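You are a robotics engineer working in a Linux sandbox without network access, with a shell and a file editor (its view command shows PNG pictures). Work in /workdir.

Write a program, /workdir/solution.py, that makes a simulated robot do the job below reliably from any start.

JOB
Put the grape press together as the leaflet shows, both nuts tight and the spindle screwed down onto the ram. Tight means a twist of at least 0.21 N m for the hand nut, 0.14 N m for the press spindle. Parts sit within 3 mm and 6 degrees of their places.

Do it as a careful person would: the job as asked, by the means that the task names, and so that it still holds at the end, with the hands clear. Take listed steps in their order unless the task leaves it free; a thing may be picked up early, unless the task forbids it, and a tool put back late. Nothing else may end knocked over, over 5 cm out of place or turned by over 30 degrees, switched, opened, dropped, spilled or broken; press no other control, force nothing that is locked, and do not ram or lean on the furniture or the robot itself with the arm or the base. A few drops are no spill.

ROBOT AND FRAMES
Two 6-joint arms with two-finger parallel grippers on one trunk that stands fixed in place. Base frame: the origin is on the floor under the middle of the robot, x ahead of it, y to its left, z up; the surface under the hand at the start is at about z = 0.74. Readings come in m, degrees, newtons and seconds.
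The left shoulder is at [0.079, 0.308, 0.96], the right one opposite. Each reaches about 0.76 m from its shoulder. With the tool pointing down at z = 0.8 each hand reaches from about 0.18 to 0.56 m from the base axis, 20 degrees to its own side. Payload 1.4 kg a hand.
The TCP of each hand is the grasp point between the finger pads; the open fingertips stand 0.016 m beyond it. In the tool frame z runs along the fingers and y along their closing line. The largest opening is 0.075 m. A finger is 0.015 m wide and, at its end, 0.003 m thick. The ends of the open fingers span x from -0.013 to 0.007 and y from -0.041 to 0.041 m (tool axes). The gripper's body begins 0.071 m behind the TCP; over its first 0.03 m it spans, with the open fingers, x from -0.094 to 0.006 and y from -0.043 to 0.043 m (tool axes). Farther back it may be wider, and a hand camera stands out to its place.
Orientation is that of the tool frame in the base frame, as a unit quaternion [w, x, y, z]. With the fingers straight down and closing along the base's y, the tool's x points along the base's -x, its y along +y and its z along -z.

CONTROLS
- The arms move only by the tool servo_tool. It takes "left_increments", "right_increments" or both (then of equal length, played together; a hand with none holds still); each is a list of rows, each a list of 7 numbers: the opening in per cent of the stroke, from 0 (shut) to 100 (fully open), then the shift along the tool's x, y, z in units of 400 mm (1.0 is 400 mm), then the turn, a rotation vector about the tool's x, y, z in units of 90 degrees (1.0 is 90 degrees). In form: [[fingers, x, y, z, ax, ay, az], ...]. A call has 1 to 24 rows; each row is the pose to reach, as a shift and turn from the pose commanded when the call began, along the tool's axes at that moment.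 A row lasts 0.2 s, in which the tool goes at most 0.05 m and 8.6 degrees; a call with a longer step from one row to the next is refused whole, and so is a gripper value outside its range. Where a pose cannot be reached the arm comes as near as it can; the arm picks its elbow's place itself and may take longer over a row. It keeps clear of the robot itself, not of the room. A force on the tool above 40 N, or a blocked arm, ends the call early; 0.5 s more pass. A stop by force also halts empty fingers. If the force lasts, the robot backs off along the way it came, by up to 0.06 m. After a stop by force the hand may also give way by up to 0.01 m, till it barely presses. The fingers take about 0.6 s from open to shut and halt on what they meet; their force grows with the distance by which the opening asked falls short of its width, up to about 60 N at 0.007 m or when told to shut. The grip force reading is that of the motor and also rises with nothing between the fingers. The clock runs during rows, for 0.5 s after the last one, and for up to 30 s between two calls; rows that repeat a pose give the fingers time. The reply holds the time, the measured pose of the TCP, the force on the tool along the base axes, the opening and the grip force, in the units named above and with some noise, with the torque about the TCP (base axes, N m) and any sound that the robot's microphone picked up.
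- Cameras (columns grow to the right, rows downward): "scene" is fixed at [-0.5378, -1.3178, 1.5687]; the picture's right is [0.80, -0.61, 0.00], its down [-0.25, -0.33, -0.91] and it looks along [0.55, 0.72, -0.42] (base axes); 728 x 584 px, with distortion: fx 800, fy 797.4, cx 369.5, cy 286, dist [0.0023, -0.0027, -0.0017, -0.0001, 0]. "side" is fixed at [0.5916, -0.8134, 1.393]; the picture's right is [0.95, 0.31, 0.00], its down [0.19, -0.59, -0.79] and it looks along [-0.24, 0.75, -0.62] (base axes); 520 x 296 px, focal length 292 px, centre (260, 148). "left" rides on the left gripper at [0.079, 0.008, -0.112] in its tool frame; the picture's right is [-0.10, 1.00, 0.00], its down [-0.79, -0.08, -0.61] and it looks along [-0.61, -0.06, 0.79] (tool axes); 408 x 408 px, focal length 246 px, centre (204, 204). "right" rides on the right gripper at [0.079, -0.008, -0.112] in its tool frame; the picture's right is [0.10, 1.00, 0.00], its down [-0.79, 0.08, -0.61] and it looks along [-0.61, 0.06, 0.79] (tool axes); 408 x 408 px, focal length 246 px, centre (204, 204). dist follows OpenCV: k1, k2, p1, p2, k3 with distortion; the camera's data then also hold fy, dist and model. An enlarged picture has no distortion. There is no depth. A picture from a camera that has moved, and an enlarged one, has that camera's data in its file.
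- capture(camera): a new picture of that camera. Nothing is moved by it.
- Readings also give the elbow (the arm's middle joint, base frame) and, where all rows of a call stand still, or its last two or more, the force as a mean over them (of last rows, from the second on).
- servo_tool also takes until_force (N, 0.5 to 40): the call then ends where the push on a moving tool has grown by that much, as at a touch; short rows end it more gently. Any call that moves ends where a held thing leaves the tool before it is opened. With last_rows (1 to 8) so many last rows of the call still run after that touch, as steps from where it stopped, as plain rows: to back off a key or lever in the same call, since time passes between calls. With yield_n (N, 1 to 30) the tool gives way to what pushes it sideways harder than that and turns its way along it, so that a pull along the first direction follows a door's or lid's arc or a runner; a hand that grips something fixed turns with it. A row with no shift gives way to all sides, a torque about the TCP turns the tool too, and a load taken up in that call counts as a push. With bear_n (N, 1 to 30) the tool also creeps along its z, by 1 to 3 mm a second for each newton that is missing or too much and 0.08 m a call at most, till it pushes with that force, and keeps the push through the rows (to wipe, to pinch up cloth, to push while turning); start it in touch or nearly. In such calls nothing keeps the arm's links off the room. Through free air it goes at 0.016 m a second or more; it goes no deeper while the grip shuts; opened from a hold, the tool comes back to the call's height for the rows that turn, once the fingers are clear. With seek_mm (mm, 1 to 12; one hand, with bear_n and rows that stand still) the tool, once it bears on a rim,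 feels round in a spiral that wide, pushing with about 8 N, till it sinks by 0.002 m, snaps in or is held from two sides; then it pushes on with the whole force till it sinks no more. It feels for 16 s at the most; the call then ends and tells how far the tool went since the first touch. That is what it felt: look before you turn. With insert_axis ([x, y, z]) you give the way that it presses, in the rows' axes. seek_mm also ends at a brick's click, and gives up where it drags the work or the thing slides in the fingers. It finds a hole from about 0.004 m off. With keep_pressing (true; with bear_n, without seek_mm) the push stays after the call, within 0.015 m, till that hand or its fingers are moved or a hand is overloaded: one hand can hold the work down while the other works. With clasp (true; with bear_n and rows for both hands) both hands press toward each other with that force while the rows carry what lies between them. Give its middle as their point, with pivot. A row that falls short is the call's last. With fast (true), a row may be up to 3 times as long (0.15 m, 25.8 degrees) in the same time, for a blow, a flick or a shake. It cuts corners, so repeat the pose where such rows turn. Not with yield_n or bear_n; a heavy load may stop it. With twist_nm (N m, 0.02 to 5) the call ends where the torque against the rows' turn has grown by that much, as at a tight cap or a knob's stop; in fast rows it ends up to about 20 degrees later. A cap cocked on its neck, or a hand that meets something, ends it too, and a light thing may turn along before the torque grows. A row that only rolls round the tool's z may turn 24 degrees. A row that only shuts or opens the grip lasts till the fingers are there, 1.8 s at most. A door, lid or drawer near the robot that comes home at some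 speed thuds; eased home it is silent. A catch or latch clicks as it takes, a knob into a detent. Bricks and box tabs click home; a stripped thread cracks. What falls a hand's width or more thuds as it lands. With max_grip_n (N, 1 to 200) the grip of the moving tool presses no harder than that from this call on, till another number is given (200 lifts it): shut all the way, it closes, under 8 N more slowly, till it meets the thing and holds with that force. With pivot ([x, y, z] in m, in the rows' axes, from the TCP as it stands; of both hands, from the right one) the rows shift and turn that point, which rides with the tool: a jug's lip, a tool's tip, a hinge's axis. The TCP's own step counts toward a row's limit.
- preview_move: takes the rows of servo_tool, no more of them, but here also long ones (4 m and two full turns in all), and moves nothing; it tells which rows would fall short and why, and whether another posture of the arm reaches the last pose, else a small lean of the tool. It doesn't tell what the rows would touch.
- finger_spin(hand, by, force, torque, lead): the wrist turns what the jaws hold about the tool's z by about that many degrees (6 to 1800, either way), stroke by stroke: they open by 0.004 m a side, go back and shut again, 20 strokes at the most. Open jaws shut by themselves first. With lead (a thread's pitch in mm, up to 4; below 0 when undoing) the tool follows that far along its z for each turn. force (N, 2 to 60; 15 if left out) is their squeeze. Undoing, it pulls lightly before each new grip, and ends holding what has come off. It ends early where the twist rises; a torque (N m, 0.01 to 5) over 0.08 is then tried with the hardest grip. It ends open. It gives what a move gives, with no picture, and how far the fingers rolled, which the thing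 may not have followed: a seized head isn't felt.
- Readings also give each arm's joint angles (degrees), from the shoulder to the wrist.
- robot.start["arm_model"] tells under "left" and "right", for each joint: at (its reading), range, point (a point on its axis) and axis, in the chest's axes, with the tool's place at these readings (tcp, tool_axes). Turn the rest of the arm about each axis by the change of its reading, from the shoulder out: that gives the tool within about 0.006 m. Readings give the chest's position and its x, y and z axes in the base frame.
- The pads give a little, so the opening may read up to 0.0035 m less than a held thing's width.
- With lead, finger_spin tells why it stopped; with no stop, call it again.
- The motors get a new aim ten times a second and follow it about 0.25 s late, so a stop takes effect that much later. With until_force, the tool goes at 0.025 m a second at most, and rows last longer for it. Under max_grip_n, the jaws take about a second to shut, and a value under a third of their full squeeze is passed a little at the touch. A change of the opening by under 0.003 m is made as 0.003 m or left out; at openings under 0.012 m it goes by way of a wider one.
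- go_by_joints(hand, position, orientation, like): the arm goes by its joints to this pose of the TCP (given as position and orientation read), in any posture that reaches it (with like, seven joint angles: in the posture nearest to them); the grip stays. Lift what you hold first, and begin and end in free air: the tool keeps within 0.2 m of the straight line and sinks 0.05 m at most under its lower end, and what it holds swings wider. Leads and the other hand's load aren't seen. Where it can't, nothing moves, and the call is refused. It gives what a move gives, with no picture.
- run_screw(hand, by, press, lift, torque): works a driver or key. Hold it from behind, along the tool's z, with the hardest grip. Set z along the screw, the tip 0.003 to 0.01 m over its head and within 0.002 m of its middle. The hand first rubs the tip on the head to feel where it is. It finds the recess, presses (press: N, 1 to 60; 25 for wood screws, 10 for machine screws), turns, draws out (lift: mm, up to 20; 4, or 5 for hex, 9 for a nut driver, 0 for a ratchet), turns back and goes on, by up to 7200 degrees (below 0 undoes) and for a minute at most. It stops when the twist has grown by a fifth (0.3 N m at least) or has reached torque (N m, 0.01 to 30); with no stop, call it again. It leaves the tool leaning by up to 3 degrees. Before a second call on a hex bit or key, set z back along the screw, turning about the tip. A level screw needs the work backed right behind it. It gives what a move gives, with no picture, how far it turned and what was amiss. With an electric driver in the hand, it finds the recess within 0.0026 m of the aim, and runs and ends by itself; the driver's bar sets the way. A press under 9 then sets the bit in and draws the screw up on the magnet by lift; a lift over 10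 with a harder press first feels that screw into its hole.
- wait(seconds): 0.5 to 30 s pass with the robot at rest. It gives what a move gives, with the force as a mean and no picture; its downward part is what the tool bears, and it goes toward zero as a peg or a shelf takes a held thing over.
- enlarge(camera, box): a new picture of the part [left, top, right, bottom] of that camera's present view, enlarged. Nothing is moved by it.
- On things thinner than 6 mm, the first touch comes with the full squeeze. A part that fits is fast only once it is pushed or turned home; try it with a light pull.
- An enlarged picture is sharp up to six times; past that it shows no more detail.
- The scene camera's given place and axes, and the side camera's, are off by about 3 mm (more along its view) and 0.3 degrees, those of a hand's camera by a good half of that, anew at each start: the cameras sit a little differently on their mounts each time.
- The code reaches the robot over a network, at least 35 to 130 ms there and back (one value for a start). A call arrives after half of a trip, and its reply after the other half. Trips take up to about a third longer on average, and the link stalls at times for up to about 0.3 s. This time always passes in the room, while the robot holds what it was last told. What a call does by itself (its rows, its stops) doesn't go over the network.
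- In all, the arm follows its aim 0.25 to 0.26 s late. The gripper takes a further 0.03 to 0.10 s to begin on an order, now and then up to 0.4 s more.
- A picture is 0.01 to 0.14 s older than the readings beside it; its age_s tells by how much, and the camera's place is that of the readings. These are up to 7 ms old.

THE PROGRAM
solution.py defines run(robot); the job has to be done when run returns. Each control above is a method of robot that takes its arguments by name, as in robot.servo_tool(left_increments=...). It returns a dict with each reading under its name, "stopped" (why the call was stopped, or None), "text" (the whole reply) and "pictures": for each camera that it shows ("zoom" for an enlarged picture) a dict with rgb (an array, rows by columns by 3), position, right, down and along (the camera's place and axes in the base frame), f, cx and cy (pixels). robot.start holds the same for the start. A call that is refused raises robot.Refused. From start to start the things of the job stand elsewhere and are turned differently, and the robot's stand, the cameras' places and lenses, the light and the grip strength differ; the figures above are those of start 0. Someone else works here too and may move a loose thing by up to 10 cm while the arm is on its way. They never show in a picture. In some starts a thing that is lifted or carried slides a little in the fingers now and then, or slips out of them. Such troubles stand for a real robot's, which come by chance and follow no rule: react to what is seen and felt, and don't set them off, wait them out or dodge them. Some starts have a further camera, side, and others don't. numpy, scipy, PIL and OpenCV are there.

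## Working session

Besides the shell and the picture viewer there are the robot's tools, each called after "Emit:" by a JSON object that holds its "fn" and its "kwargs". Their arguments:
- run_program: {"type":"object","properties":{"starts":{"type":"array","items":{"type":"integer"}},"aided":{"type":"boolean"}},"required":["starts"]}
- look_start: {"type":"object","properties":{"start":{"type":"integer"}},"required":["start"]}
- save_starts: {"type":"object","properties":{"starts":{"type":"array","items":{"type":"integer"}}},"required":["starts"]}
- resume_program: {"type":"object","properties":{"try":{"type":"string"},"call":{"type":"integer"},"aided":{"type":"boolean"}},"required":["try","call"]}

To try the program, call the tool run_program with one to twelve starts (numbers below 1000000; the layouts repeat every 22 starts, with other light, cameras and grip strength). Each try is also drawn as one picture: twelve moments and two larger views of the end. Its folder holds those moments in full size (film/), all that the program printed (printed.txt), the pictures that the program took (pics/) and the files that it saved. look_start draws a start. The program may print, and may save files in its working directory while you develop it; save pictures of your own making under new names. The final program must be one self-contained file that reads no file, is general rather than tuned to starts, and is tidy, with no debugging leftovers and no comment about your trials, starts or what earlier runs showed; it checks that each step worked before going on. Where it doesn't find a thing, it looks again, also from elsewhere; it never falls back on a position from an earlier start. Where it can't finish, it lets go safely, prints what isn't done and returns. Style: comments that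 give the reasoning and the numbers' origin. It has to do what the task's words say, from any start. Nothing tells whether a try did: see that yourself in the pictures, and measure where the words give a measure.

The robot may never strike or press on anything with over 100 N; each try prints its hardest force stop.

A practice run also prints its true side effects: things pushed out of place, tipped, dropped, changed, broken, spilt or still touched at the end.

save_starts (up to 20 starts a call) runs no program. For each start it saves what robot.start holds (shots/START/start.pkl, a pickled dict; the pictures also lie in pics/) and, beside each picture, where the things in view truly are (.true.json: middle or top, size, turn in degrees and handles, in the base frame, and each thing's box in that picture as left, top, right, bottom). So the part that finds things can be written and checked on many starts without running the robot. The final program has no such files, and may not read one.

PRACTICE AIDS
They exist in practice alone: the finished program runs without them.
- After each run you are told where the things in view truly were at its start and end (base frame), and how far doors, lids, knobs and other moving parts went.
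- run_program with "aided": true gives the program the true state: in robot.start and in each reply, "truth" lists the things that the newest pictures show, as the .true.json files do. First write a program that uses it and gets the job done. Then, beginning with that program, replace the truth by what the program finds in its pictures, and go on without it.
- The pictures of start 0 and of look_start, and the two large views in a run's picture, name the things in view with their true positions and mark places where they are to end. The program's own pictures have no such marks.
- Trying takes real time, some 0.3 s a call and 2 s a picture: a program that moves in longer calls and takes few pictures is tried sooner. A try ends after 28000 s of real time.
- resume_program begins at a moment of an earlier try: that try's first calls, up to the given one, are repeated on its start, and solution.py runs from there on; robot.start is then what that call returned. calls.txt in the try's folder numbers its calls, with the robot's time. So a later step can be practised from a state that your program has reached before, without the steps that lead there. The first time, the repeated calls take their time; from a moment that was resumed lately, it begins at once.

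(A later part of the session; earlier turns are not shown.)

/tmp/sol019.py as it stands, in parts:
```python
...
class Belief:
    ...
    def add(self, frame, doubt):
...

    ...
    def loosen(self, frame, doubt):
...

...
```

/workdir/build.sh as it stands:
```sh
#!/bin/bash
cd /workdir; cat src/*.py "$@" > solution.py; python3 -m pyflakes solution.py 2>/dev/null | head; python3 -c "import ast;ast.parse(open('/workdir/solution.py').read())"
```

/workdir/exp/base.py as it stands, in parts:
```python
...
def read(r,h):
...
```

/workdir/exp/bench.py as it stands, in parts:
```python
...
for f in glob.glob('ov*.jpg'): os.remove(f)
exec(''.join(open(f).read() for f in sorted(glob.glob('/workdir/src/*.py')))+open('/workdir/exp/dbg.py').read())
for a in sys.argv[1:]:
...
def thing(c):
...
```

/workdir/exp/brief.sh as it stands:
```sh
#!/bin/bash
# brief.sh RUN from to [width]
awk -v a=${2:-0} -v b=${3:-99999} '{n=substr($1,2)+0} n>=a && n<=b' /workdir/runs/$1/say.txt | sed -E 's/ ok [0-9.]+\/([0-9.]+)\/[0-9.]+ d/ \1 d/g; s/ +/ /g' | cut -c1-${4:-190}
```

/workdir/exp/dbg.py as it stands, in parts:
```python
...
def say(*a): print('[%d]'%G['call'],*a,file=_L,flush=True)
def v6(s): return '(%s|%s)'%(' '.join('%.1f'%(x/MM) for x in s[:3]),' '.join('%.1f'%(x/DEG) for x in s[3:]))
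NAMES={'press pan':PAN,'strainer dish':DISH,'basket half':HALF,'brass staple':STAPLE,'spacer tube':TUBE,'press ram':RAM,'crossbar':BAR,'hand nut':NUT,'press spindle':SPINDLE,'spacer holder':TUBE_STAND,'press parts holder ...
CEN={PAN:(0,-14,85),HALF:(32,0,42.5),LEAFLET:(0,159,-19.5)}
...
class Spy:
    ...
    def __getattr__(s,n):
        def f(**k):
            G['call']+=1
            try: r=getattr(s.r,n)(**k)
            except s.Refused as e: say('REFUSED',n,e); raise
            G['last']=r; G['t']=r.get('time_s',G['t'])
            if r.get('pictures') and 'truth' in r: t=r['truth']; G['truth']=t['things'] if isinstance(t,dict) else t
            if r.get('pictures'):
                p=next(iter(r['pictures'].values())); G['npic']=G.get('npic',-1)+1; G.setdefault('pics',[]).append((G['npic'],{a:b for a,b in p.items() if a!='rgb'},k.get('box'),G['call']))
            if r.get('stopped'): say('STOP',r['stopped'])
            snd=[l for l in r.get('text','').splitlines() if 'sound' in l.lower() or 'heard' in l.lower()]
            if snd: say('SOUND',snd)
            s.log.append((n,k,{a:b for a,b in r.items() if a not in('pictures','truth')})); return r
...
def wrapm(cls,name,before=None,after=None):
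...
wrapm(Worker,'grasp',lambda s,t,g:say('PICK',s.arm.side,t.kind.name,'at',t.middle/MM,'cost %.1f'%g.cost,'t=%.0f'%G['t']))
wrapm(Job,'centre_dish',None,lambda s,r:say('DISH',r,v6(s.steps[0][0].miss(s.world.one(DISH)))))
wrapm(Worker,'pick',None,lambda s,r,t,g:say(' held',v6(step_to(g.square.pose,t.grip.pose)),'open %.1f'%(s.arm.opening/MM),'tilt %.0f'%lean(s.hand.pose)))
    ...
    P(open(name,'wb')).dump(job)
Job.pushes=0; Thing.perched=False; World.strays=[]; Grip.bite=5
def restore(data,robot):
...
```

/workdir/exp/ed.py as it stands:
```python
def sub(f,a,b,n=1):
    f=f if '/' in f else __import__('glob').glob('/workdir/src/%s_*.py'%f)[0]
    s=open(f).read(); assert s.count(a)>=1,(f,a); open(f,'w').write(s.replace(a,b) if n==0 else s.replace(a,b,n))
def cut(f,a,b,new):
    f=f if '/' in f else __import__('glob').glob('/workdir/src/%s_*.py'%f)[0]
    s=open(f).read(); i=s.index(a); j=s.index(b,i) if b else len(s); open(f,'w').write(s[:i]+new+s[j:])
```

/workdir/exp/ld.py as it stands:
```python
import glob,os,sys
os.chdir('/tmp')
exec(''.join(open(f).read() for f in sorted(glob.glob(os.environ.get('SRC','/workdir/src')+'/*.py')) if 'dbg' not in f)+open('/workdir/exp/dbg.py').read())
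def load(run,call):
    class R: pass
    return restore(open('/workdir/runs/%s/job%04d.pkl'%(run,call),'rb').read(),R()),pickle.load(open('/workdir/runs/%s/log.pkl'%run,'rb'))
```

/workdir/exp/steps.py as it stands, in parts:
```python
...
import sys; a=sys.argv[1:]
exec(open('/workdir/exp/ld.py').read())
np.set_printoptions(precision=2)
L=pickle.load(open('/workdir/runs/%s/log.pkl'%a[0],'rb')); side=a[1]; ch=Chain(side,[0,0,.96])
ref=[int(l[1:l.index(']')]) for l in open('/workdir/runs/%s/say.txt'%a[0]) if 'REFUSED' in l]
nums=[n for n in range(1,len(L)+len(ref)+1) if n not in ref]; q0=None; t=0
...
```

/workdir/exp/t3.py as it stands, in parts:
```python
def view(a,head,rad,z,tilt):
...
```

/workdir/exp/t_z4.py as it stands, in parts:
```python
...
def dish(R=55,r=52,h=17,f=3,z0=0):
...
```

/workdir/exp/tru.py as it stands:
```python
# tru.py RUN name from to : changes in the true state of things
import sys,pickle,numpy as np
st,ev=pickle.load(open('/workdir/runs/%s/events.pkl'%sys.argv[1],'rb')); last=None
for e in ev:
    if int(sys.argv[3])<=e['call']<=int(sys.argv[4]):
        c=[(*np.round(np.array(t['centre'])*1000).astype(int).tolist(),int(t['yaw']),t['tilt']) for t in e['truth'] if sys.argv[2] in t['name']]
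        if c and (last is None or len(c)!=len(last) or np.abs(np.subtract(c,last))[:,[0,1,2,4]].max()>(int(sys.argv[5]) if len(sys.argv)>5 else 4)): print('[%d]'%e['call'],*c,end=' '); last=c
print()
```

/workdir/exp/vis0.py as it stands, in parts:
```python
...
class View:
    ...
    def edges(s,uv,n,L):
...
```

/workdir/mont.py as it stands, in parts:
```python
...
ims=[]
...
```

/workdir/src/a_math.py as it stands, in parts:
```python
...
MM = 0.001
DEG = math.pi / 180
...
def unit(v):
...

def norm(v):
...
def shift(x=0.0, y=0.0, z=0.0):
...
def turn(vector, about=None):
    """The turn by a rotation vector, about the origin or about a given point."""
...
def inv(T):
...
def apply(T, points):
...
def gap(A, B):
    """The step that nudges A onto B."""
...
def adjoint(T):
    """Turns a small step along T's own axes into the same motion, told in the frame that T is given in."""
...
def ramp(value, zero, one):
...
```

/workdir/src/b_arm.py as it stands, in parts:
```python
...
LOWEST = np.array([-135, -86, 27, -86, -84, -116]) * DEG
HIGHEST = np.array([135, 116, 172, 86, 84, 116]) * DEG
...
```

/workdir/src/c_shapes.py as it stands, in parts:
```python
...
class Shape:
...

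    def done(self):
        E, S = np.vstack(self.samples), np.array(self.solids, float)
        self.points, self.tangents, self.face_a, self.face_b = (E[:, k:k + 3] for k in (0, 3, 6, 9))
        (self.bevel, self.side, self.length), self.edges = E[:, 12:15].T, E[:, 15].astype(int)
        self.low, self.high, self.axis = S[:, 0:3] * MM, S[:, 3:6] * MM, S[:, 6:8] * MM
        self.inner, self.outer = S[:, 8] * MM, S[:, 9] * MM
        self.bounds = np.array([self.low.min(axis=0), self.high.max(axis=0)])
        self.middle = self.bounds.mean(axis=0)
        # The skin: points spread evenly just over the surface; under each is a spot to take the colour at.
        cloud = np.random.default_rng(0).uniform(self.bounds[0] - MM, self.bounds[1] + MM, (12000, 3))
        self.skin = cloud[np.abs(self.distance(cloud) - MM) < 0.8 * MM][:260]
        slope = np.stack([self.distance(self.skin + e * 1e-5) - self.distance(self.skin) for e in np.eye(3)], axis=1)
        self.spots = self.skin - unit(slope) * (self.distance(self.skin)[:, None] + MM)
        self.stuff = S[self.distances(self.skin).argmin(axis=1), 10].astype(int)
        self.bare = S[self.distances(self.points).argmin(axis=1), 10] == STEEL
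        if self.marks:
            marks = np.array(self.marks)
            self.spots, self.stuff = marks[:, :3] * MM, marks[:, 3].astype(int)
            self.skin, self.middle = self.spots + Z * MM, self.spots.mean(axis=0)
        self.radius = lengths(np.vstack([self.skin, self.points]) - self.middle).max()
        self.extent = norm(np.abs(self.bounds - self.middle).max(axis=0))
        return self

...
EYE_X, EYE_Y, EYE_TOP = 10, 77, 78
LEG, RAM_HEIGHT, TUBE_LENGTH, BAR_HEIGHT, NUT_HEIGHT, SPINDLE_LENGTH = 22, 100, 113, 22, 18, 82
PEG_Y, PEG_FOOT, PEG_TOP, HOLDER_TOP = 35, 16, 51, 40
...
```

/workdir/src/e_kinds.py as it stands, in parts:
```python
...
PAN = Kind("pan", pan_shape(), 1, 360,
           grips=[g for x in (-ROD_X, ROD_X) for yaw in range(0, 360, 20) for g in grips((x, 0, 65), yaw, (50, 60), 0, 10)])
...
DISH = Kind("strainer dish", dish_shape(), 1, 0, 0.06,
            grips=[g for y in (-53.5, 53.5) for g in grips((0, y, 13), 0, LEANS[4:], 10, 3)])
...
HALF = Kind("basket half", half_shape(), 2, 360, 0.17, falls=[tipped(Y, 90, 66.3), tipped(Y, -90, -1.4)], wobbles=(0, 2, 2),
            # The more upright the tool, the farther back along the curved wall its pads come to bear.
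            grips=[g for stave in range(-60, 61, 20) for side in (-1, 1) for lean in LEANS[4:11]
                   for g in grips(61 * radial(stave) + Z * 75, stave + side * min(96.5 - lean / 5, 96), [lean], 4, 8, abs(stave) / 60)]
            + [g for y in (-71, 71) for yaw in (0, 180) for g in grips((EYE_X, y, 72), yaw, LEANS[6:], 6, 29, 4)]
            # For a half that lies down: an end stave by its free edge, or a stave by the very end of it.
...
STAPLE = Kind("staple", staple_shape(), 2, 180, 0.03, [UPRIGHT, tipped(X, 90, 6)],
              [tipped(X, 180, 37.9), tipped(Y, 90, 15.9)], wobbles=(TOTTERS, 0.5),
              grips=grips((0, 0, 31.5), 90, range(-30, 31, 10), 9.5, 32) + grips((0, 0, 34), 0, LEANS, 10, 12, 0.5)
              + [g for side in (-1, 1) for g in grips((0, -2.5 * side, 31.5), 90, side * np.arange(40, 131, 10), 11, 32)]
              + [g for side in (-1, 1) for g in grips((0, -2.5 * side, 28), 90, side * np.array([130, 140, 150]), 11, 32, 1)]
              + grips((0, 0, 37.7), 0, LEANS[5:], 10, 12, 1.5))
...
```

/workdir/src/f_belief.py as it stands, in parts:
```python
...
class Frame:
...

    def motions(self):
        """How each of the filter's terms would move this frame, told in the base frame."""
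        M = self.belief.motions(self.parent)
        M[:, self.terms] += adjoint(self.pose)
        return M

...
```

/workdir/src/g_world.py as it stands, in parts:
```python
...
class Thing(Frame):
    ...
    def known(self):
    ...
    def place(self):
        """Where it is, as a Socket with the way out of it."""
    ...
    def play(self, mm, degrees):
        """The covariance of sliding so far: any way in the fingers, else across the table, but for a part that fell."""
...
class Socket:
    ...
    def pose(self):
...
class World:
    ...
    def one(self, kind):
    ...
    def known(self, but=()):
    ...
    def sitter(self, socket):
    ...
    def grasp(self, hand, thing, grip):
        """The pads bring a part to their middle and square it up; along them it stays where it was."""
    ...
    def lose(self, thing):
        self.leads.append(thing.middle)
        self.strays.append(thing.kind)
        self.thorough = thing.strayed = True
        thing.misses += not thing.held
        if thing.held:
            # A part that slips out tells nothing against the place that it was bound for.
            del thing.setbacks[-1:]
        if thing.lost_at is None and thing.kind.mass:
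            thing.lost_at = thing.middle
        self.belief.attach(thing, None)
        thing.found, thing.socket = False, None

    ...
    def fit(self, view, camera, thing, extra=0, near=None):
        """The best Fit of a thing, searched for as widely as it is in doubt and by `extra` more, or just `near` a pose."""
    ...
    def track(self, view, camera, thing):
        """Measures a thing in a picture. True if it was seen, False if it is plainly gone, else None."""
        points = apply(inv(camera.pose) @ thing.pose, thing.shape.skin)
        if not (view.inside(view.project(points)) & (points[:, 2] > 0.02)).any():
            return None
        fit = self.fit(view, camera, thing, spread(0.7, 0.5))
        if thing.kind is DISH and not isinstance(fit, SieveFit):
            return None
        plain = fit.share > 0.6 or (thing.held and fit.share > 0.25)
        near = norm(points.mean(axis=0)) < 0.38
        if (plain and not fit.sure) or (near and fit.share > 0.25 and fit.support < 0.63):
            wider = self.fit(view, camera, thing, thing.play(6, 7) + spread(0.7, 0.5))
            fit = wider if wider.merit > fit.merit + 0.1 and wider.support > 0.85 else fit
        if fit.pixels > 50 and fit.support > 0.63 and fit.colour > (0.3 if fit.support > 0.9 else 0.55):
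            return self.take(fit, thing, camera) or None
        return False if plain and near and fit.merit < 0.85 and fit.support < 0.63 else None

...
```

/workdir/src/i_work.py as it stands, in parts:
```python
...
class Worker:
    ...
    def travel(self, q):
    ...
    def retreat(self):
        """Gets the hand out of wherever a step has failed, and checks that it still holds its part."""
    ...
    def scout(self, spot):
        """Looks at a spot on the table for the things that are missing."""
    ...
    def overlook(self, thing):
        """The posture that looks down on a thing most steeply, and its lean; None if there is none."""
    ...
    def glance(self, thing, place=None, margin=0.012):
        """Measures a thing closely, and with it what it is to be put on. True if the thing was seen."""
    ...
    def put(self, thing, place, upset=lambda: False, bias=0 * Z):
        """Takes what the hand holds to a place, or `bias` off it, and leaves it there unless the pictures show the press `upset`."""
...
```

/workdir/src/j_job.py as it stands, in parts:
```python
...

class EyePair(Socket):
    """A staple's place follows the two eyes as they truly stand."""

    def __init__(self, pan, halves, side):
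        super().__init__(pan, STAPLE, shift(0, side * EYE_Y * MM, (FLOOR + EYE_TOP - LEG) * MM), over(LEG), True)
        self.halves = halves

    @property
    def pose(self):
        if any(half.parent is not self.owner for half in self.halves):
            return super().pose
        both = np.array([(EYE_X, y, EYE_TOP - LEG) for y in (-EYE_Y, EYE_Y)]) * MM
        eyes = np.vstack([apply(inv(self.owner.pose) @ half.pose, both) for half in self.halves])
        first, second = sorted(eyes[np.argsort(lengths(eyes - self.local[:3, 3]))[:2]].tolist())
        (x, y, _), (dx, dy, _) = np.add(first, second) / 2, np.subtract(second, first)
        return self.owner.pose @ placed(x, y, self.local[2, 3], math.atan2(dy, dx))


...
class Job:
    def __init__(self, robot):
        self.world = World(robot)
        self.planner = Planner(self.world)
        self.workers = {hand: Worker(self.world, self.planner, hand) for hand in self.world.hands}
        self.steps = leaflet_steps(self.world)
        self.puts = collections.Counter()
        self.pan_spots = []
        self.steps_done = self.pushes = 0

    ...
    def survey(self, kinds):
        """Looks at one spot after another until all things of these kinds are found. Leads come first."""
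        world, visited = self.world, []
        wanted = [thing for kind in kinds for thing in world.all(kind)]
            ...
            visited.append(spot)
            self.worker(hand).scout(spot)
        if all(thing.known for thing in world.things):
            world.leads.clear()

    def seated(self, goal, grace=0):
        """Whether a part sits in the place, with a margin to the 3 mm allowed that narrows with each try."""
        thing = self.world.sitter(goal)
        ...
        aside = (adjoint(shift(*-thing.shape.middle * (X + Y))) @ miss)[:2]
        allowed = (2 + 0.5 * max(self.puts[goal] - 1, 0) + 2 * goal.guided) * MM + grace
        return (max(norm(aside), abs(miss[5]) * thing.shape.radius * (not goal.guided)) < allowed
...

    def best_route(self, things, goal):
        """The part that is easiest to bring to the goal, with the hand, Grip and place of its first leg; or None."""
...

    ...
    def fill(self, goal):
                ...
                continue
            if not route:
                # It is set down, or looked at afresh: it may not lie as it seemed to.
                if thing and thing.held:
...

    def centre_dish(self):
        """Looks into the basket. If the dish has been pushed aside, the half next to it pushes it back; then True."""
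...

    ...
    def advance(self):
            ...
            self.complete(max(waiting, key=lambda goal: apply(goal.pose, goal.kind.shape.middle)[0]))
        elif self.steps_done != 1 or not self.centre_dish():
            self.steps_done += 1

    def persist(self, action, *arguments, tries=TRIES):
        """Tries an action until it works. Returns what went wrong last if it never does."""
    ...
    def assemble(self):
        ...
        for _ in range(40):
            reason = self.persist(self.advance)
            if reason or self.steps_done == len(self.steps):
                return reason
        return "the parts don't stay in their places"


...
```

```bash
cd /workdir && cat > /tmp/e2.py <<'P'
exec(open('/workdir/exp/ed.py').read())
sub('c','LEG, RAM_HEIGHT, TUBE_LENGTH, BAR_HEIGHT, NUT_HEIGHT, SPINDLE_LENGTH = 22, 100, 113, 22, 18, 82','LEG, RAM_HEIGHT, TUBE_LENGTH, BAR_HEIGHT, SPINDLE_LENGTH = 22, 100, 113, 22, 82\nNUT_HEIGHT, NUT_COLLAR = 18, 5.2')
sub('f','''    def motions(self):
        M = self.belief.motions(None)
        M[:, self.terms] = np.tile(''','''    def within_range(self, q, spare):
        """The nearest posture whose readings keep that far from the joints' ends."""
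        return np.clip(q, LOWEST + self.offset + spare, HIGHEST + self.offset - spare)

    def motions(self):
        M = self.belief.motions(None)
        M[:, self.terms] = np.tile(''')
sub('g','''        if fit.pixels > 50 and fit.support > 0.63 and''','''        # A few scraps of outline are easily matched with the wrong edges.
        if fit.pixels > 50 and fit.support > 0.63 + 0.17 * ramp(fit.share, 0.45, 0.25) and''')
sub('j','''        allowed = (2 + 0.5 * max(self.puts[goal] - 1, 0) + 2 * goal.guided) * MM + grace''','''        # A part that has gone down a rod or hole can only seem to be off; beside it, it would be off by far more.
        allowed = (2 + 0.5 * max(self.puts[goal] - 1, 0) + goal.guided * (2 if thing.kind is STAPLE else 6)) * MM + grace''')
P
python3 /tmp/e2.py; cat exp/seat.py; for r in runs/03[2-6]*; do python3 exp/seat.py $(basename $r) 2>/dev/null | head -1; done
```

```text
# seat.py RUN... : true offsets (mm, pan frame) of the dish/halves/ram over time, from the aided truth
import sys,pickle,numpy as np
for run in sys.argv[1:]:
    try: st,ev=pickle.load(open('/workdir/runs/%s/events.pkl'%run,'rb'))
    except Exception: continue
    pan=None; hist={}
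    for e in ev:
        T=e['truth']
        for t in T:
            if t['name']=='press pan':
                a=np.radians(t['yaw']); R=np.array([[np.cos(a),-np.sin(a)],[np.sin(a),np.cos(a)]]); pan=np.array(t['centre'][:2])+R@[0,0.014],R,t['yaw']
        if pan is None: continue
        for t in T:
            o=pan[1].T@(np.array(t['centre'][:2])-pan[0])*1000; z=t['centre'][2]; k=None
            if t['name']=='strainer dish' and abs(z-.761)<.002 and np.hypot(*o)<15: k='dish'
            if t['name']=='press ram' and abs(z-.806)<.003 and np.hypot(*o)<15: k='ram'
            if t['name']=='basket half' and abs(z-.795)<.0012 and np.hypot(*o)<45: k='half+' if o[0]>0 else 'half-'; o[0]-=32*np.sign(o[0]); o=np.r_[o,(t['yaw']-pan[2]+90)%180-90]
            if k: hist.setdefault(k,[]).append((e['call'],o))
    print(run,' | '.join('%s[%d] %s'%(k,h[-1][0],' '.join('%.1f'%x for x in h[-1][1])) for k,h in hist.items()))
    if len(sys.argv)==2:
        for k,h in hist.items():
            last=None; o=[]
            for c,v in h:
                if last is None or np.abs(v-last)[:2].max()>1.15: o.append('[%d] %s'%(c,' '.join('%.1f'%x for x in v))); last=v
            print(k,' '.join(o))
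033_start15 dish[1278] -0.8 1.6 | half-[1278] -0.8 0.7 -1.0 | half+[1278] -1.4 1.7 -1.0 | ram[1278] 0.4 -1.8
033_start17 dish[1190] 0.0 1.0 | half+[1190] -0.0 -1.2 0.0 | half-[1190] -0.0 1.3 -1.0 | ram[1190] -1.0 0.1
033_start18 dish[1167] -2.5 -0.3 | half-[1167] -0.8 1.1 -1.0 | half+[1167] -0.6 -0.9 0.0 | ram[1167] -0.3 -0.1
033_start19 dish[627] 0.5 1.0 | half-[627] -3.5 0.8 -3.0 | half+[627] 0.5 0.1 0.0
034_start19 dish[1198] -0.5 -1.0 | half-[1198] -0.5 0.9 0.0 | half+[1198] 0.5 0.1 1.0 | ram[1198] 0.5 -1.0
034_start2 dish[539] -0.5 0.0 | half-[539] -0.7 0.7 0.0 | half+[539] -1.4 1.3 0.0
034_start36 dish[294] -1.2 -4.0
034_start5 dish[448] -0.5 0.3 | half+[448] 0.2 1.6 0.0 | half-[448] -0.7 1.9 0.0
035_start16 dish[1289] -1.5 -1.0 | half+[1289] -1.9 -1.0 0.0 | half-[1289] -3.0 -1.5 0.0 | ram[1289] 0.5 -0.7
035_start2 dish[1387] -0.5 0.0 | half-[1387] 0.6 -2.2 0.0 | half+[1387] 1.9 -1.4 -1.0 | ram[1387] -0.4 -1.0
035_start5 dish[1351] 0.2 0.1 | half+[1351] -0.4 0.2 0.0 | half-[1351] 0.1 2.2 0.0 | ram[1351] 1.4 1.0
036_start0 dish[1710] 0.9 -1.9 | half-[1710] -0.4 0.2 1.0 | half+[1710] -0.1 -0.2 1.0 | ram[1710] 0.8 0.1
036_start1 dish[1117] 0.5 0.1 | half+[1117] 0.8 -0.5 1.0 | half-[1117] 0.7 -1.4 1.0 | ram[1117] 0.8 2.1
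036_start12 dish[1846] 0.8 1.0 | half+[1846] 1.0 0.1 0.0 | half-[1846] 0.7 1.9 0.0 | ram[1846] -0.4 -0.9
036_start13 dish[2391] -0.0 0.1 | half-[2391] 0.6 -0.5 0.0 | half+[2391] 1.1 -1.5 -1.0 | ram[2391] -1.2 -0.7
036_start27 dish[1252] 0.3 -0.9 | half+[1252] 0.0 0.7 0.0 | half-[1252] -1.1 -0.0 0.0 | ram[1252] -0.7 -0.7
036_start36 dish[1171] -0.2 -0.0 | half+[1171] -0.2 0.6 -1.0 | half-[1171] -0.3 1.4 0.0 | ram[1171] 0.8 -1.0
036_start6 dish[2093] -0.0 0.0 | half+[2093] -0.2 -3.2 -2.0 | half-[2093] -1.1 -0.7 -2.0 | ram[2093] -1.1 -0.9
036_start7 dish[1272] 0.4 1.1 | half+[1272] 1.7 0.9 -1.0 | half-[1272] 0.3 3.2 -1.0 | ram[1272] 0.2 0.1
```

```bash
cd /workdir && cat > exp/est.py <<'P'
exec(open('/workdir/exp/ld.py').read())
import re
for run in sys.argv[1:]:
    st,ev=pickle.load(open('/workdir/runs/%s/events.pkl'%run,'rb'))
    goals=[(int(l[1:l.index(']')]),l.split('GOAL ')[1].strip()) for l in open('/workdir/runs/%s/say.txt'%run) if 'GOAL' in l]
    print(run)
    done=set()
    for c,g in goals:
        if g not in('staple','ram','spacer tube','nut') or g in done: continue
        done.add(g)
        job,_=load(run,c); pan=job.world.one(PAN); T={}
        for e in ev:
            if e['call']>c: break
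            for t in e['truth']:
                k=t['name']+('+' if t['name']=='basket half' and 'press pan' in T and math.cos((t['yaw']-T['press pan']['yaw'])*DEG)>0 else '')
                T[k]=t
        R=turn(Z*T['press pan']['yaw']*DEG); P=shift(*T['press pan']['centre'])@R@shift(0,.014,0); o=''
        for goal,k in zip(job.steps[0]+job.steps[1]+job.steps[3],('strainer dish','basket half+','basket half','press ram')):
            t=job.world.sitter(goal)
            if t:
                ref=np.array([32*MM*(t.kind is HALF),0,0]); e=apply(inv(pan.pose)@t.pose,ref)[:2]-apply(goal.local,ref)[:2]; tr_=apply(inv(P),np.array(T[k]['centre']))[:2]-apply(goal.local,ref)[:2]
                o+=' | %s %s'%(e/MM,tr_/MM)
        print('  %-6s'%g[-6:],o)
P
python3 exp/est.py 035_start16 036_start7 035_start2 035_start5 036_start12 036_start0 036_start1 036_start13 036_start36 2>&1 | sed -E 's/ +/ /g'
```

```text
035_start16
 staple | [-0.5 -0.9] [-1.5 -1. ] | [-0.9 0.6] [-1.1 0.1] | [-0.6 0. ] [-2.4 0.7]
 ram | [-0.5 -0.9] [-1.5 -1. ] | [-1.8 0.2] [-1.9 -1. ] | [-1.9 -0.6] [-3. -1.5]
 r tube | [-0.5 -0.9] [-1.5 -1. ] | [-2. -0.1] [-1.9 -1. ] | [-2.1 -1.4] [-3. -1.5] | [1.5 1.1] [ 0.5 -0.7]
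 nut | [-0.5 -0.9] [-1.5 -1. ] | [-1.4 -0.7] [-1.9 -1. ] | [-1.4 -2.2] [-3. -1.5] | [ 1.8 -0.1] [ 0.5 -0.7]
036_start7
 staple | [-0.3 0.2] [0.2 0.1] | [0.8 0.2] [1.7 0.9] | [0.9 1.3] [1.1 2. ]
 ram | [0.3 0.2] [0.5 2.1] | [0.7 0.4] [1.9 1.9] | [1.7 1.4] [0.5 4.2]
 r tube | [0.2 1.3] [0.5 2.1] | [1.1 1.9] [1.9 1.9] | [1. 3.3] [0.5 4.2] | [-0.1 -0.1] [0.4 1.1]
 nut | [0.2 1.3] [0.5 2.1] | [1.6 2.1] [1.9 1.9] | [1.2 3.6] [0.5 4.2] | [0.3 0.5] [0.4 1.1]
035_start2
 staple | [ 0.2 -0. ] [-0.2 0. ] | [ 1.3 -0.9] [ 2. -1.] | [ 0.9 -1.2] [ 0.7 -0.7]
 ram | [ 0.2 -0. ] [-0.2 0. ] | [ 1.4 -0.7] [ 2. -1.] | [ 1.1 -1.1] [ 0.7 -0.7]
 r tube | [ 0.1 -0.1] [-0.2 0. ] | [ 0.4 -0.4] [ 2. -1.] | [-0.5 -0.6] [ 0.7 -0.7] | [-1.3 -0.3] [-0.2 0. ]
 nut | [ 0.1 -0.1] [-0.2 0. ] | [ 0.2 -0.9] [ 2. -1.] | [-0.5 -1. ] [ 0.7 -0.7] | [-1.8 -0.8] [-0.2 0. ]
035_start5
 staple | [4.8 1.9] [ 1.2 -0. ] | [-1. 0.1] [-0.4 0.2] | [1. 1.] [1. 1.]
 ram | [4.8 1.9] [0.4 1.1] | [-1.2 -0.2] [-0.4 0.2] | [0.2 1.5] [0.1 2.2]
 r tube | [4.8 1.9] [0.4 1.1] | [-1.2 0.1] [-0.4 0.2] | [0. 1.5] [0.1 2.2] | [0.5 0.8] [1.5 2. ]
 nut | [4.8 1.9] [0.4 1.1] | [-0.6 -0.3] [-0.4 0.2] | [0.8 1.3] [0.1 2.2] | [1.4 1.5] [1.5 2. ]
036_start12
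 staple | [0.4 0.1] [-0. 0.1] | [ 0.8 -0.7] [ 1.2 -0.5] | [1.3 0.9] [0.9 1.5]
 ram | [0.6 0.2] [-0. 0.1] | [ 0.5 -0.5] [1.3 0.5] | [1.1 1. ] [1. 2.5]
 r tube | [1.1 1.4] [1.2 2. ] | [0.8 0.4] [1.3 0.5] | [1.3 2.1] [1. 2.5] | [-0.7 -1.1] [-0.2 -0.8]
 nut | [1.1 1.4] [1.2 2. ] | [1.3 0.5] [1.3 0.5] | [1.6 2.1] [1. 2.5] | [-0.3 -0.9] [-0.2 -0.8]
036_start0
 staple | [ 1.3 -1.7] [ 0.9 -1.9] | [ 0.3 -0.3] [-0.1 -0.2] | [ 0.4 -0.3] [-0.3 -0.8]
 ram | [ 1.4 -1.8] [ 0.9 -1.9] | [-0.3 -0.4] [-0.1 -0.2] | [-0. -0.1] [-0.4 0.2]
 r tube | [ 1.1 -2. ] [ 0.9 -1.9] | [-0.5 -0.5] [-0.1 -0.2] | [-0.2 0. ] [-0.4 0.2] | [0.9 0.3] [0.8 0.1]
 nut | [ 1.1 -1.9] [ 0.9 -1.9] | [-5. -0.3] [-0.1 -0.2] | [-4.5 0.3] [-0.4 0.2] | [-3.5 3.1] [0.8 0.1]
036_start1
 staple | [0.6 0.5] [0.5 0.1] | [ 1. -0.1] [ 0.8 -0.5] | [ 0.7 -0.5] [-0.1 -0.2]
 ram | [0.6 0.4] [0.5 0.1] | [ 0.5 -0.5] [ 0.8 -0.5] | [ 0.6 -0.5] [ 0.7 -1.4]
 r tube | [0.3 0.6] [0.5 0.1] | [ 0.7 -0.5] [ 0.8 -0.5] | [ 0.8 -0.6] [ 0.7 -1.4] | [0.3 1.8] [0.8 2.1]
 nut | [0.2 0.5] [0.5 0.1] | [ 1.1 -0.6] [ 0.8 -0.5] | [ 1. -0.8] [ 0.7 -1.4] | [0.9 1.8] [0.8 2.1]
036_start13
 staple | [-0.2 -0.5] [-0. 0.1] | [ 0.1 -1.2] [ 1.1 -1.5] | [ 1. -0.5] [ 0.6 -0.5]
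 ram | [ 0.1 -0.4] [-0. 0.1] | [ 0.2 -1. ] [ 1.1 -1.5] | [ 1.3 -0.1] [ 0.6 -0.5]
 r tube | [ 0.1 -0.5] [-0. 0.1] | [ 0.7 -0.9] [ 1.1 -1.5] | [ 1.3 -0.6] [ 0.6 -0.5] | [-0.3 -1.4] [-1.2 -0.7]
 nut | [ 0.2 -0.5] [-0. 0.1] | [ 0.4 -1.2] [ 1.1 -1.5] | [ 0.3 -0.7] [ 0.6 -0.5] | [-1.3 -0.7] [-1.2 -0.7]
036_start36
 staple | [ 0.7 -0.8] [0.8 0. ] | [-0.1 -0.2] [-0.2 0.6] | [0.2 1.2] [-0.3 1.4]
 ram | [ 0.7 -0.5] [0.8 0. ] | [0.1 0.2] [-0.2 0.6] | [0.6 1.4] [-0.3 1.4]
 r tube | [ 0.6 -0.6] [0.8 0. ] | [0.1 0.2] [-0.2 0.6] | [0.4 1.4] [-0.3 1.4] | [ 0.1 -0.3] [ 0.8 -1. ]
 nut | [ 0.6 -0.6] [0.8 0. ] | [0.7 0.5] [-0.2 0.6] | [0.9 1.7] [-0.3 1.4] | [ 1.1 -0.5] [ 0.8 -1. ]
```

```bash
cd /workdir && cat > /tmp/e3.py <<'P'
exec(open('/workdir/exp/ed.py').read())
cut('j','    def centre_dish(self):','    def done(self','''    def centre_basket(self, allowed):
        """Looks into the basket, as one part may have pushed another aside. If so, a half is shifted to mend that; then True."""
        world, (seat,), dish = self.world, self.steps[0], self.world.one(DISH)
        views = [(*view, hand) for hand, worker in self.workers.items() if (view := worker.overlook(dish))]
        if not views or self.pushes == 5:
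            return False
        q, _, hand = min(views, key=lambda view: view[1])
        worker = self.worker(hand)
        worker.travel(q)
        for thing in world.known():
            if thing.parent is seat.owner:
                world.belief.loosen(thing, thing.play(1.5, 0.7))
        # The dish has 2.3 mm of play in the basket, so a push of the half next to it leaves it 1.3 mm off at the most.
        push_dish = worker.glance(dish, seat, 0.025) and self.aside(seat) > max(allowed, 2.2 * MM)
        goal, bias = max(self.steps[1], key=self.aside), 0 * Z
        if self.aside(goal) < allowed:
            if not push_dish:
                return False
            away = unit(gap(seat.pose, dish.pose)[:3] * (X + Y))
            goal, bias = max(self.steps[1], key=lambda goal: goal.pose[:3, 0] @ away), -1 * MM * away
        self.pushes += 1
        route = self.best_route([world.sitter(goal)], goal)
        if route and route[-1] is goal:
            half, hand, grip, _ = route
            worker = self.worker(hand)
            worker.grasp(half, grip)
            worker.put(half, goal, bias=bias)
        return True

''')
sub('j','''        elif self.steps_done != 1 or not self.centre_dish():
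            self.steps_done += 1''','''        # The staples may still push the basket by a mm or so as they go in.
        elif self.steps_done not in (1, 2) or not self.centre_basket((1.8 if self.steps_done == 1 else 2.3) * MM):
            self.steps_done += 1''')
cut('j','    def seated(self','    def best_route','''    def aside(self, goal):
        """How far the part that sits in a place is from it, sideways."""
        thing = self.world.sitter(goal)
        return norm((adjoint(shift(*-thing.shape.middle * (X + Y))) @ goal.miss(thing))[:2])

    def seated(self, goal, grace=0):
        """Whether a part sits in the place, with a margin to the 3 mm allowed that narrows with each try."""
        thing = self.world.sitter(goal)
        if not thing:
            return False
        miss = goal.miss(thing)
        # A part that has gone down a rod or hole can only seem to be off; beside it, it would be off by far more.
        allowed = (2 + 0.5 * max(self.puts[goal] - 1, 0) + goal.guided * (2 if thing.kind is STAPLE else 6)) * MM + grace
        return (max(self.aside(goal), abs(miss[5]) * thing.shape.radius * (not goal.guided)) < allowed
                and miss[2] < 5 * MM and norm(miss[3:5]) < (5 + 3 * goal.guided) * DEG)

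''')
sub('j','''    """A staple's place follows the two eyes as they truly stand."""''','''    """A staple's place follows the two eyes as they truly stand, if not quite: should it push them, it is toward their place."""''')
sub('j','''np.add(first, second) / 2, np.subtract''','''0.35 * np.add(first, second) + 0.3 * self.local[:3, 3], np.subtract''')
sub('j','''class EyePair(Socket):''','''class Stuck(Exception):
    """The job can't be finished."""


class EyePair(Socket):''')
sub('j','''        self.puts = collections.Counter()
''','''        self.puts = collections.Counter()       # for each place: how often a part was left there,
        self.attempts = collections.Counter()   # how often one was taken there,
        self.searches = collections.Counter()   # and how often none was found for it
''')
sub('j','''            if not route:
                # It is set''','''            self.searches[goal] += not things
            if self.searches[goal] > 2:
                raise Stuck(f"the {goal.kind.name} isn't found")
            if not route:
                # It is set''')
sub('j','''            if thing.held:
                worker.put(thing, place, self.upset)''','''            if thing.held:
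                self.attempts[place] += 1
                if self.attempts[goal] > 9:
                    raise Stuck(f"the {goal.kind.name} doesn't stay in its place")
                worker.put(thing, place, self.upset)''')
sub('j','''            reason = self.persist(self.advance)
            if reason''','''            try:
                reason = self.persist(self.advance)
            except Stuck as stuck:
                reason = str(stuck)
            if reason''')
sub('j','''            self.worker(hand).scout(spot)
''','''            try:
                self.worker(hand).scout(spot)
            except Trouble:
                # There are other spots to look from.
                self.workers[hand].retreat()
''')
sub('/workdir/exp/dbg.py',"wrapm(Job,'centre_dish',None,lambda s,r:say('DISH',r,v6(s.steps[0][0].miss(s.world.one(DISH)))))","wrapm(Job,'centre_basket',None,lambda s,r,a:say('DISH',r,*['%.1f'%(s.aside(g)/MM) for g in s.steps[0]+s.steps[1] if s.world.sitter(g)]))")
sub('/workdir/exp/dbg.py',"Job.pushes=0;","Job.pushes=0; Job.attempts=collections.Counter(); Job.searches=collections.Counter(); Thing.strayed=False;")
sub('/workdir/exp/dbg.py',"            G['call']+=1\n","            G['call']+=1\n            if time.time()-G.setdefault('t0',time.time())>3400: raise KeyboardInterrupt('time cap')\n")
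P
python3 /tmp/e3.py; ./build.sh exp/dbg.py; exp/brief.sh 036_start12 370 392 170; exp/brief.sh 036_start12 940 960 170;  cat exp/mkdrop.py
```

```text
[370] settle (-0.5 0.1 1.9|-0.1 0.1 -0.1) 0 (-0.5 0.1 1.9|-0.1 0.1 -0.1)
[372] study pan no 0.09/0.81/0.49 d0.0, ram 0.92 d0.1, z:pan 0.85 d0.3, z:ram 0.89 d0.0 miss(1.2 -0.9 90.6|-0.2 -0.1 0.0) err[-1.2 -3.6 14.5] t2
[374] settle (2.3 -1.4 -0.5|-0.0 -0.3 0.1) 1 (-0.1 -0.0 0.1|0.0 -0.2 0.0)
[376] study pan no 0.11/0.58/0.94 d0.0, ram 0.83 d0.1, stap GONE 0.69/0.59/0.88 d0.0, z:pan 0.63 d0.3, z:ram 0.76 d0.0 miss(-0.8 0.1 24.7|0.1 0.3 0.0) err[ 0.3 -2.6 12.6]
[379] creep [ 0.1 0. 10. ] 3 lag -1.0 (0.1 -0.1 -1.0|-0.3 0.1 -0.1)
[381] study pan no 0.12/0.53/0.95 d0.0, ram 0.70 d0.0, stap GONE 0.61/0.64/0.95 d0.0, z:pan no 0.05/0.57/0.90 d0.0, z:ram 0.68 d0.1 miss(-0.9 -0.6 14.4|-0.1 0.3 0.0) err[
[384] creep [ 0.1 0. 14.8] 3 lag 11.9 (-0.1 3.0 11.9|0.7 -0.5 0.2)
[386] TROUBLE the ram doesn't go down into its place
[389] SURVEY missing []
[389] GOAL ram
[389] PUT right ram None [325. -30. 740.] t=557
[391] travel 2 (-1.2 -1.0 -2.8|-0.5 -0.2 0.3)
[940] SURVEY missing []
[940] SURVEY missing []
[940] GOAL crossbar
[940] SURVEY missing []
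[943] travel 3 (1.0 -0.1 -2.3|0.4 0.2 -0.4)
[943] PICK left crossbar at [ 215.9 -181.4 751.6] cost 2.2 t=1835
[946] travel 3 (1.8 -2.2 -0.7|-0.6 0.2 0.3)
[948] study cros 0.99 d5.7, z:cros 1.00 d0.8 tilt0
[950] settle (-1.3 2.6 -3.9|0.6 -0.1 -0.0) 1 (-1.2 0.5 0.4|0.2 0.0 -0.1)
[952] study cros 1.00 d1.5, z:cros 1.00 d0.2 tilt0
[952] settle (-1.1 0.4 1.4|0.1 0.4 -0.1) 0 (-1.1 0.4 1.4|0.1 0.4 -0.1)
[954] REFUSED go_by_joints it found no way there; nothing moved
[956] REFUSED go_by_joints it found no way there; nothing moved
[957] TROUBLE something holds the left arm up
[960] SURVEY missing []
[960] GOAL crossbar
[960] SURVEY missing []
# mkdrop.py START:kinds ... -> exp/drop.py, which lets these kinds of parts fall once, late in their carry
import sys,pickle
plan={}
for a in sys.argv[1:]:
    s,k=a.split(':'); st=pickle.load(open('/workdir/shots/%s/start.pkl'%s,'rb')); plan[tuple(round(x,2) for x in list(st['left_position'])+list(st['right_position']))]=k.split(',')
open('/workdir/exp/drop.py','w').write('''
PLAN=%r
_tv=Worker.travel; _put=Worker.put; DROPPED=[]
def _p(s,t,p,*a,**k): G['togoal']=p.owner is not None and p.owner.root.kind is PAN; return _put(s,t,p,*a,**k)
Worker.put=_p
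def _t(s,q):
    st=s.world.robot.start; me=np.r_[st['left_position'],st['right_position']]; kinds=next((v for k,v in PLAN.items() if norm(me-k)<.02),[]); t=s.held
    if not(t and G.pop('togoal',0) and any(k in t.kind.name for k in kinds) and t not in DROPPED): return _tv(s,q)
    DROPPED.append(t); s.parked=False; rng=np.random.default_rng(int(abs(me).sum()*1e4)+len(DROPPED))
    way=[s.hand.q]+Surroundings(s.world,s.hand).path(q,max(s.arm.opening,s.arm.width),t)
    cum=np.r_[0,np.cumsum(lengths(np.diff(s.arm.tool(np.array(way))[:,:3,3],axis=0)))]; at=max(0.01,cum[-1]-rng.uniform(0.02,0.2))
    for v in [w for w,c in zip(way,cum) if 0<c<at]+[np.array([np.interp(at,cum,c) for c in np.array(way).T])]: s.arm.follow(np.linspace(s.hand.q,v,8)[1:]-s.hand.offset)
    say('DROP',t.kind.name,t.middle/MM,'of',np.round(cum[-1]/MM),np.round(at/MM)); print('DROP',G['call'],t.kind.name)
    s.arm.fingers(s.arm.opening+14*MM); s.world.robot.wait(seconds=1); raise Trouble('dropped')
Worker.travel=_t
'''%plan)
print(plan)
```

```bash
cd /workdir && exp/brief.sh 036_start12 340 372 200; R=runs/036_start12; python3 mont.py mine/m.png 4 380 $(ls $R/ov03[5-8]*.jpg | sed -n '1,20p' | tail -16 | head -12)
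```

```text
[341] settle (1.1 0.9 -1.1|0.3 -0.3 0.3) 1 (0.9 0.7 -0.4|0.3 -0.2 0.0)
[343] study pan no 0.12/0.58/0.92 d0.0, ram 0.80 d0.1, stap GONE 0.68/0.59/0.85 d0.0, z:pan 0.66 d1.7, z:ram 0.76 d0.1 miss(-1.8 3.2 25.9|-0.2 0.5 0.0) err[ 1.2 -2.3 12.8] t2
[344] settle (3.4 -1.4 0.1|0.6 -0.1 -0.2) 1 (1.0 -0.7 1.4|0.0 0.2 -0.2)
[347] creep [ 0.1 0. 10. ] 3 lag 0.5 (0.1 -0.2 0.5|0.1 -0.0 -0.0)
[349] study pan no 0.13/0.51/0.95 d0.0, ram 0.70 d0.1, stap GONE 0.67/0.60/0.95 d0.0, z:pan no 0.05/0.60/0.89 d0.0, z:ram no 0.50/0.62/0.99 d0.0 miss(-0.4 -0.7 16.2|-0.0 0.1 0.0) err[ 2. -3.1 12.1] t2
[352] creep [ 0.1 0. 14.8] 3 lag 12.1 (0.4 3.8 12.0|0.8 -0.5 0.0)
[354] settle (-1.0 0.7 4.7|-0.1 0.2 0.1) 0 (-1.0 0.7 4.7|-0.1 0.2 0.1)
[356] study pan no 0.09/0.81/0.50 d0.0, ram 0.93 d0.1, z:pan no 0.09/0.83/0.49 d0.0, z:ram 0.91 d0.0 miss(0.4 -1.6 87.5|-0.1 -0.1 0.0) err[ 0.7 -4.9 13.4] t2
[358] settle (2.1 -0.5 -0.7|-0.1 -0.1 0.1) 1 (0.2 0.9 -0.2|-0.0 -0.0 -0.2)
[360] study pan no 0.11/0.57/0.89 d0.0, ram 0.81 d0.1, stap GONE 0.66/0.62/0.86 d0.0, z:pan 0.73 d1.1, z:ram 0.80 d0.1 miss(-1.2 0.3 25.8|-0.1 0.1 0.0) err[ 0.6 -2.9 12.7] t2
[363] creep [ 0.1 0. 10. ] 3 lag 0.0 (0.0 0.1 0.0|-0.2 0.2 -0.2)
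[365] study pan no 0.12/0.57/0.94 d0.0, ram 0.66 d0.1, stap GONE 0.63/0.59/0.95 d0.0, z:pan 0.64 d0.4, z:ram no 0.49/0.61/0.97 d0.0 miss(-0.7 0.8 15.9|-0.0 0.3 0.0) err[-0.2 -2. 12.8] t2
[368] creep [ 0.1 0. 14.8] 3 lag 11.7 (1.9 2.5 11.7|0.9 -0.7 -0.2)
[370] settle (-0.5 0.1 1.9|-0.1 0.1 -0.1) 0 (-0.5 0.1 1.9|-0.1 0.1 -0.1)
[372] study pan no 0.09/0.81/0.49 d0.0, ram 0.92 d0.1, z:pan 0.85 d0.3, z:ram 0.89 d0.0 miss(1.2 -0.9 90.6|-0.2 -0.1 0.0) err[-1.2 -3.6 14.5] t2
```

View /workdir/mine/m.png

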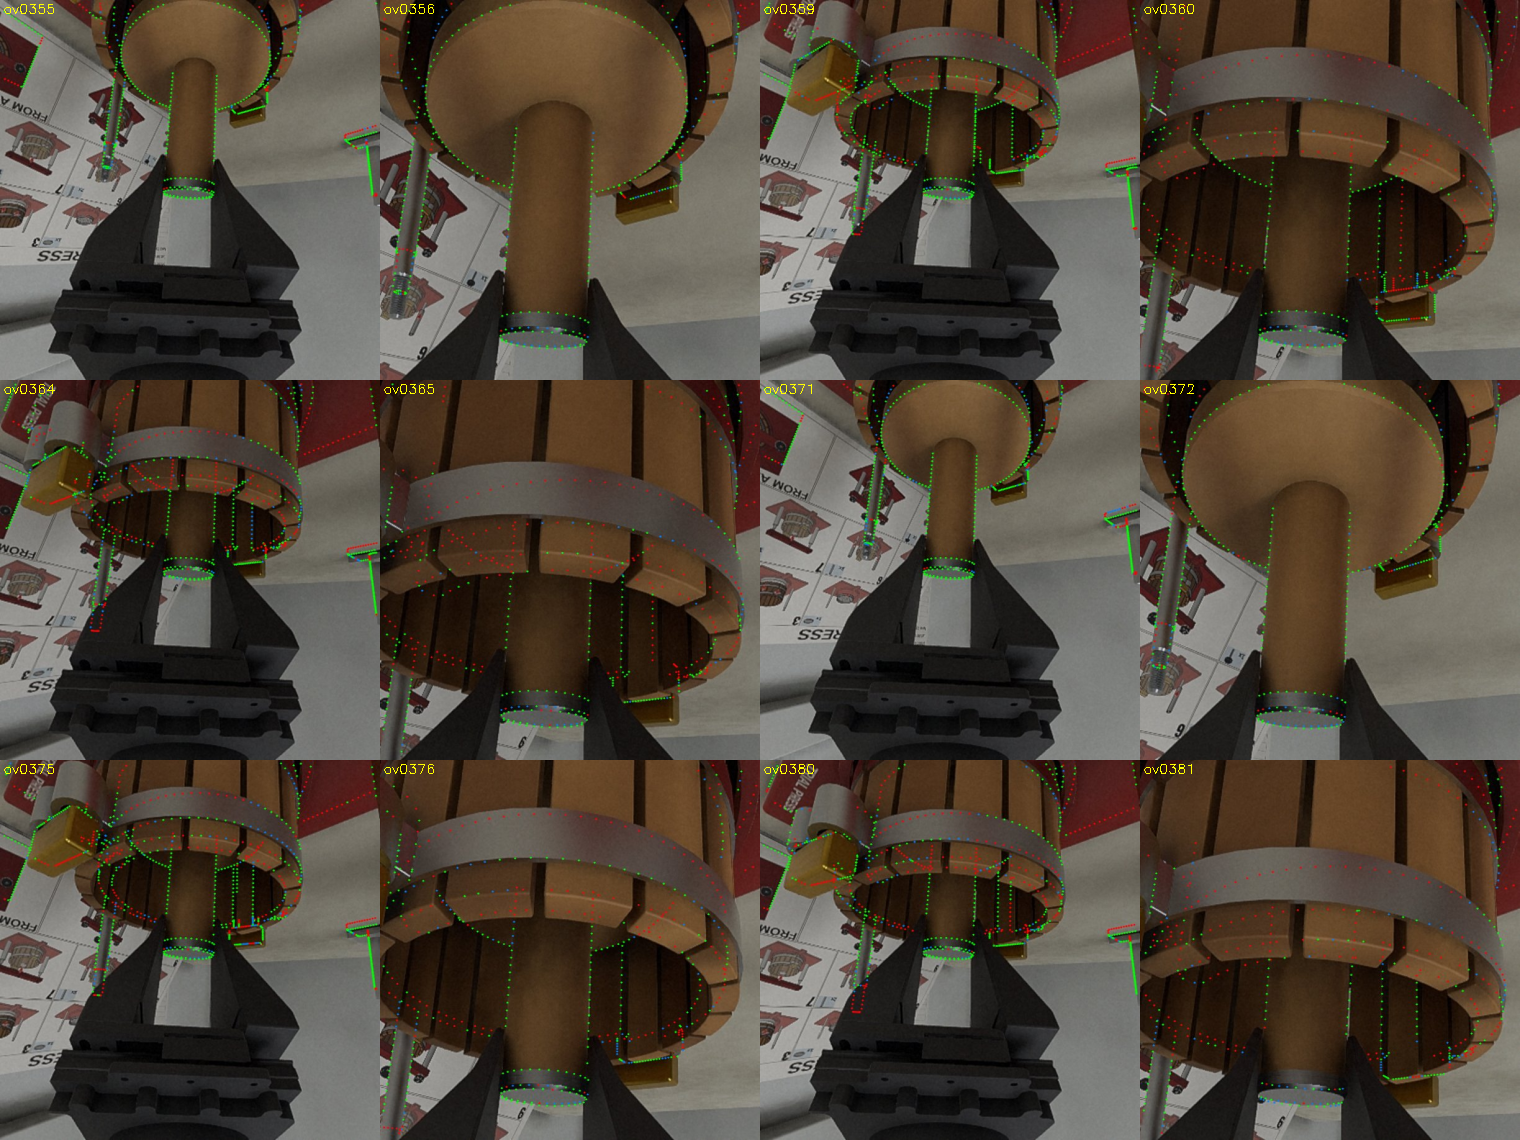

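```bash
cd /workdir && exp/brief.sh 036_start12 300 341 230; R=runs/036_start12; ls $R/ov03[23]*.jpg | tr '\n' ' '; python3 exp/tru.py 036_start12 pan 0 400
```

```text
[301] settle (0.2 -1.5 -0.3|-0.1 0.2 -0.0) 4 (-0.1 -0.4 -0.7|-0.1 0.2 -0.0)
[309] creep [ 0.2 0.1 26. ] 8 lag 0.6 (-0.3 0.0 0.6|-0.1 0.2 0.1)
[309] lower True (-0.3 0.0 -0.4|-0.1 0.2 0.1)
[314] study pan 0.97 d0.2, stap 1.00 d0.5, z:pan 0.98 d0.1, z:stap 0.98 d0.4 miss(0.0 0.3 -0.1|-0.7 0.1 -0.3) err[-0.4 -1.4 -1.5] t0
[314] SURVEY missing []
[314] SURVEY missing []
[314] GOAL ram
[314] SURVEY missing []
[316] travel 2 (1.6 -0.3 0.5|0.2 -0.4 -0.5)
[316] PICK right ram at [ 367.3 -344. 790.3] cost 0.4 t=470
[318] travel 2 (-1.7 0.4 -3.0|0.0 0.5 0.2)
[320] study ram 0.95 d12.4, z:ram 0.96 d1.2 tilt0
[321] settle (1.1 0.5 2.6|-0.1 -0.3 0.4) 0 (1.1 0.5 2.6|-0.1 -0.3 0.4)
[323] study ram 0.94 d1.6, z:ram 0.94 d0.6 tilt0
[324] settle (0.6 2.1 3.3|-0.1 -0.4 0.4) 1 (-0.1 -0.0 -1.0|-0.1 0.0 0.2)
[326] settle (2.6 -1.0 4.2|0.2 -0.7 -0.2) 1 (0.7 -0.4 1.1|-0.3 -0.0 0.2)
[330] study ram 0.91 d1.2, z:ram 0.90 d1.2 tilt0
[330] held (1.9 -0.1 -0.8|-0.3 -0.1 0.2) open 30.9 tilt 40
[330] PUT right ram pan [410.3 155.2 756.4] t=485
[332] travel 2 (-0.9 -1.4 -3.2|-0.5 0.2 0.4)
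[334] study pan 0.77 d3.0, ram 0.94 d0.4, z:pan no 0.08/0.71/0.49 d0.0, z:ram 0.94 d0.3 miss(-2.1 -2.8 97.3|-0.3 0.4 0.0) err[ 2.1 -6.5 13.2] t2
[337] settle (0.7 2.6 7.8|0.8 -0.5 0.2) 2 (-0.9 -0.3 1.3|-0.1 0.3 -0.1)
[339] study pan no 0.09/0.82/0.47 d0.0, ram 0.91 d0.2, z:pan no 0.09/0.80/0.50 d0.0, z:ram 0.91 d0.1 miss(0.3 0.4 91.3|-0.2 -0.1 0.0) err[ 0.9 -5.9 14.2] t2
[341] settle (1.1 0.9 -1.1|0.3 -0.3 0.3) 1 (0.9 0.7 -0.4|0.3 -0.2 0.0)
runs/036_start12/ov0320.jpg runs/036_start12/ov0322.jpg runs/036_start12/ov0323.jpg runs/036_start12/ov0329.jpg runs/036_start12/ov0330.jpg runs/036_start12/ov0333.jpg runs/036_start12/ov0334.jpg runs/036_start12/ov0338.jpg runs/036_start12/ov0339.jpg [4] (410, 132, 825, 8, 0) 
```

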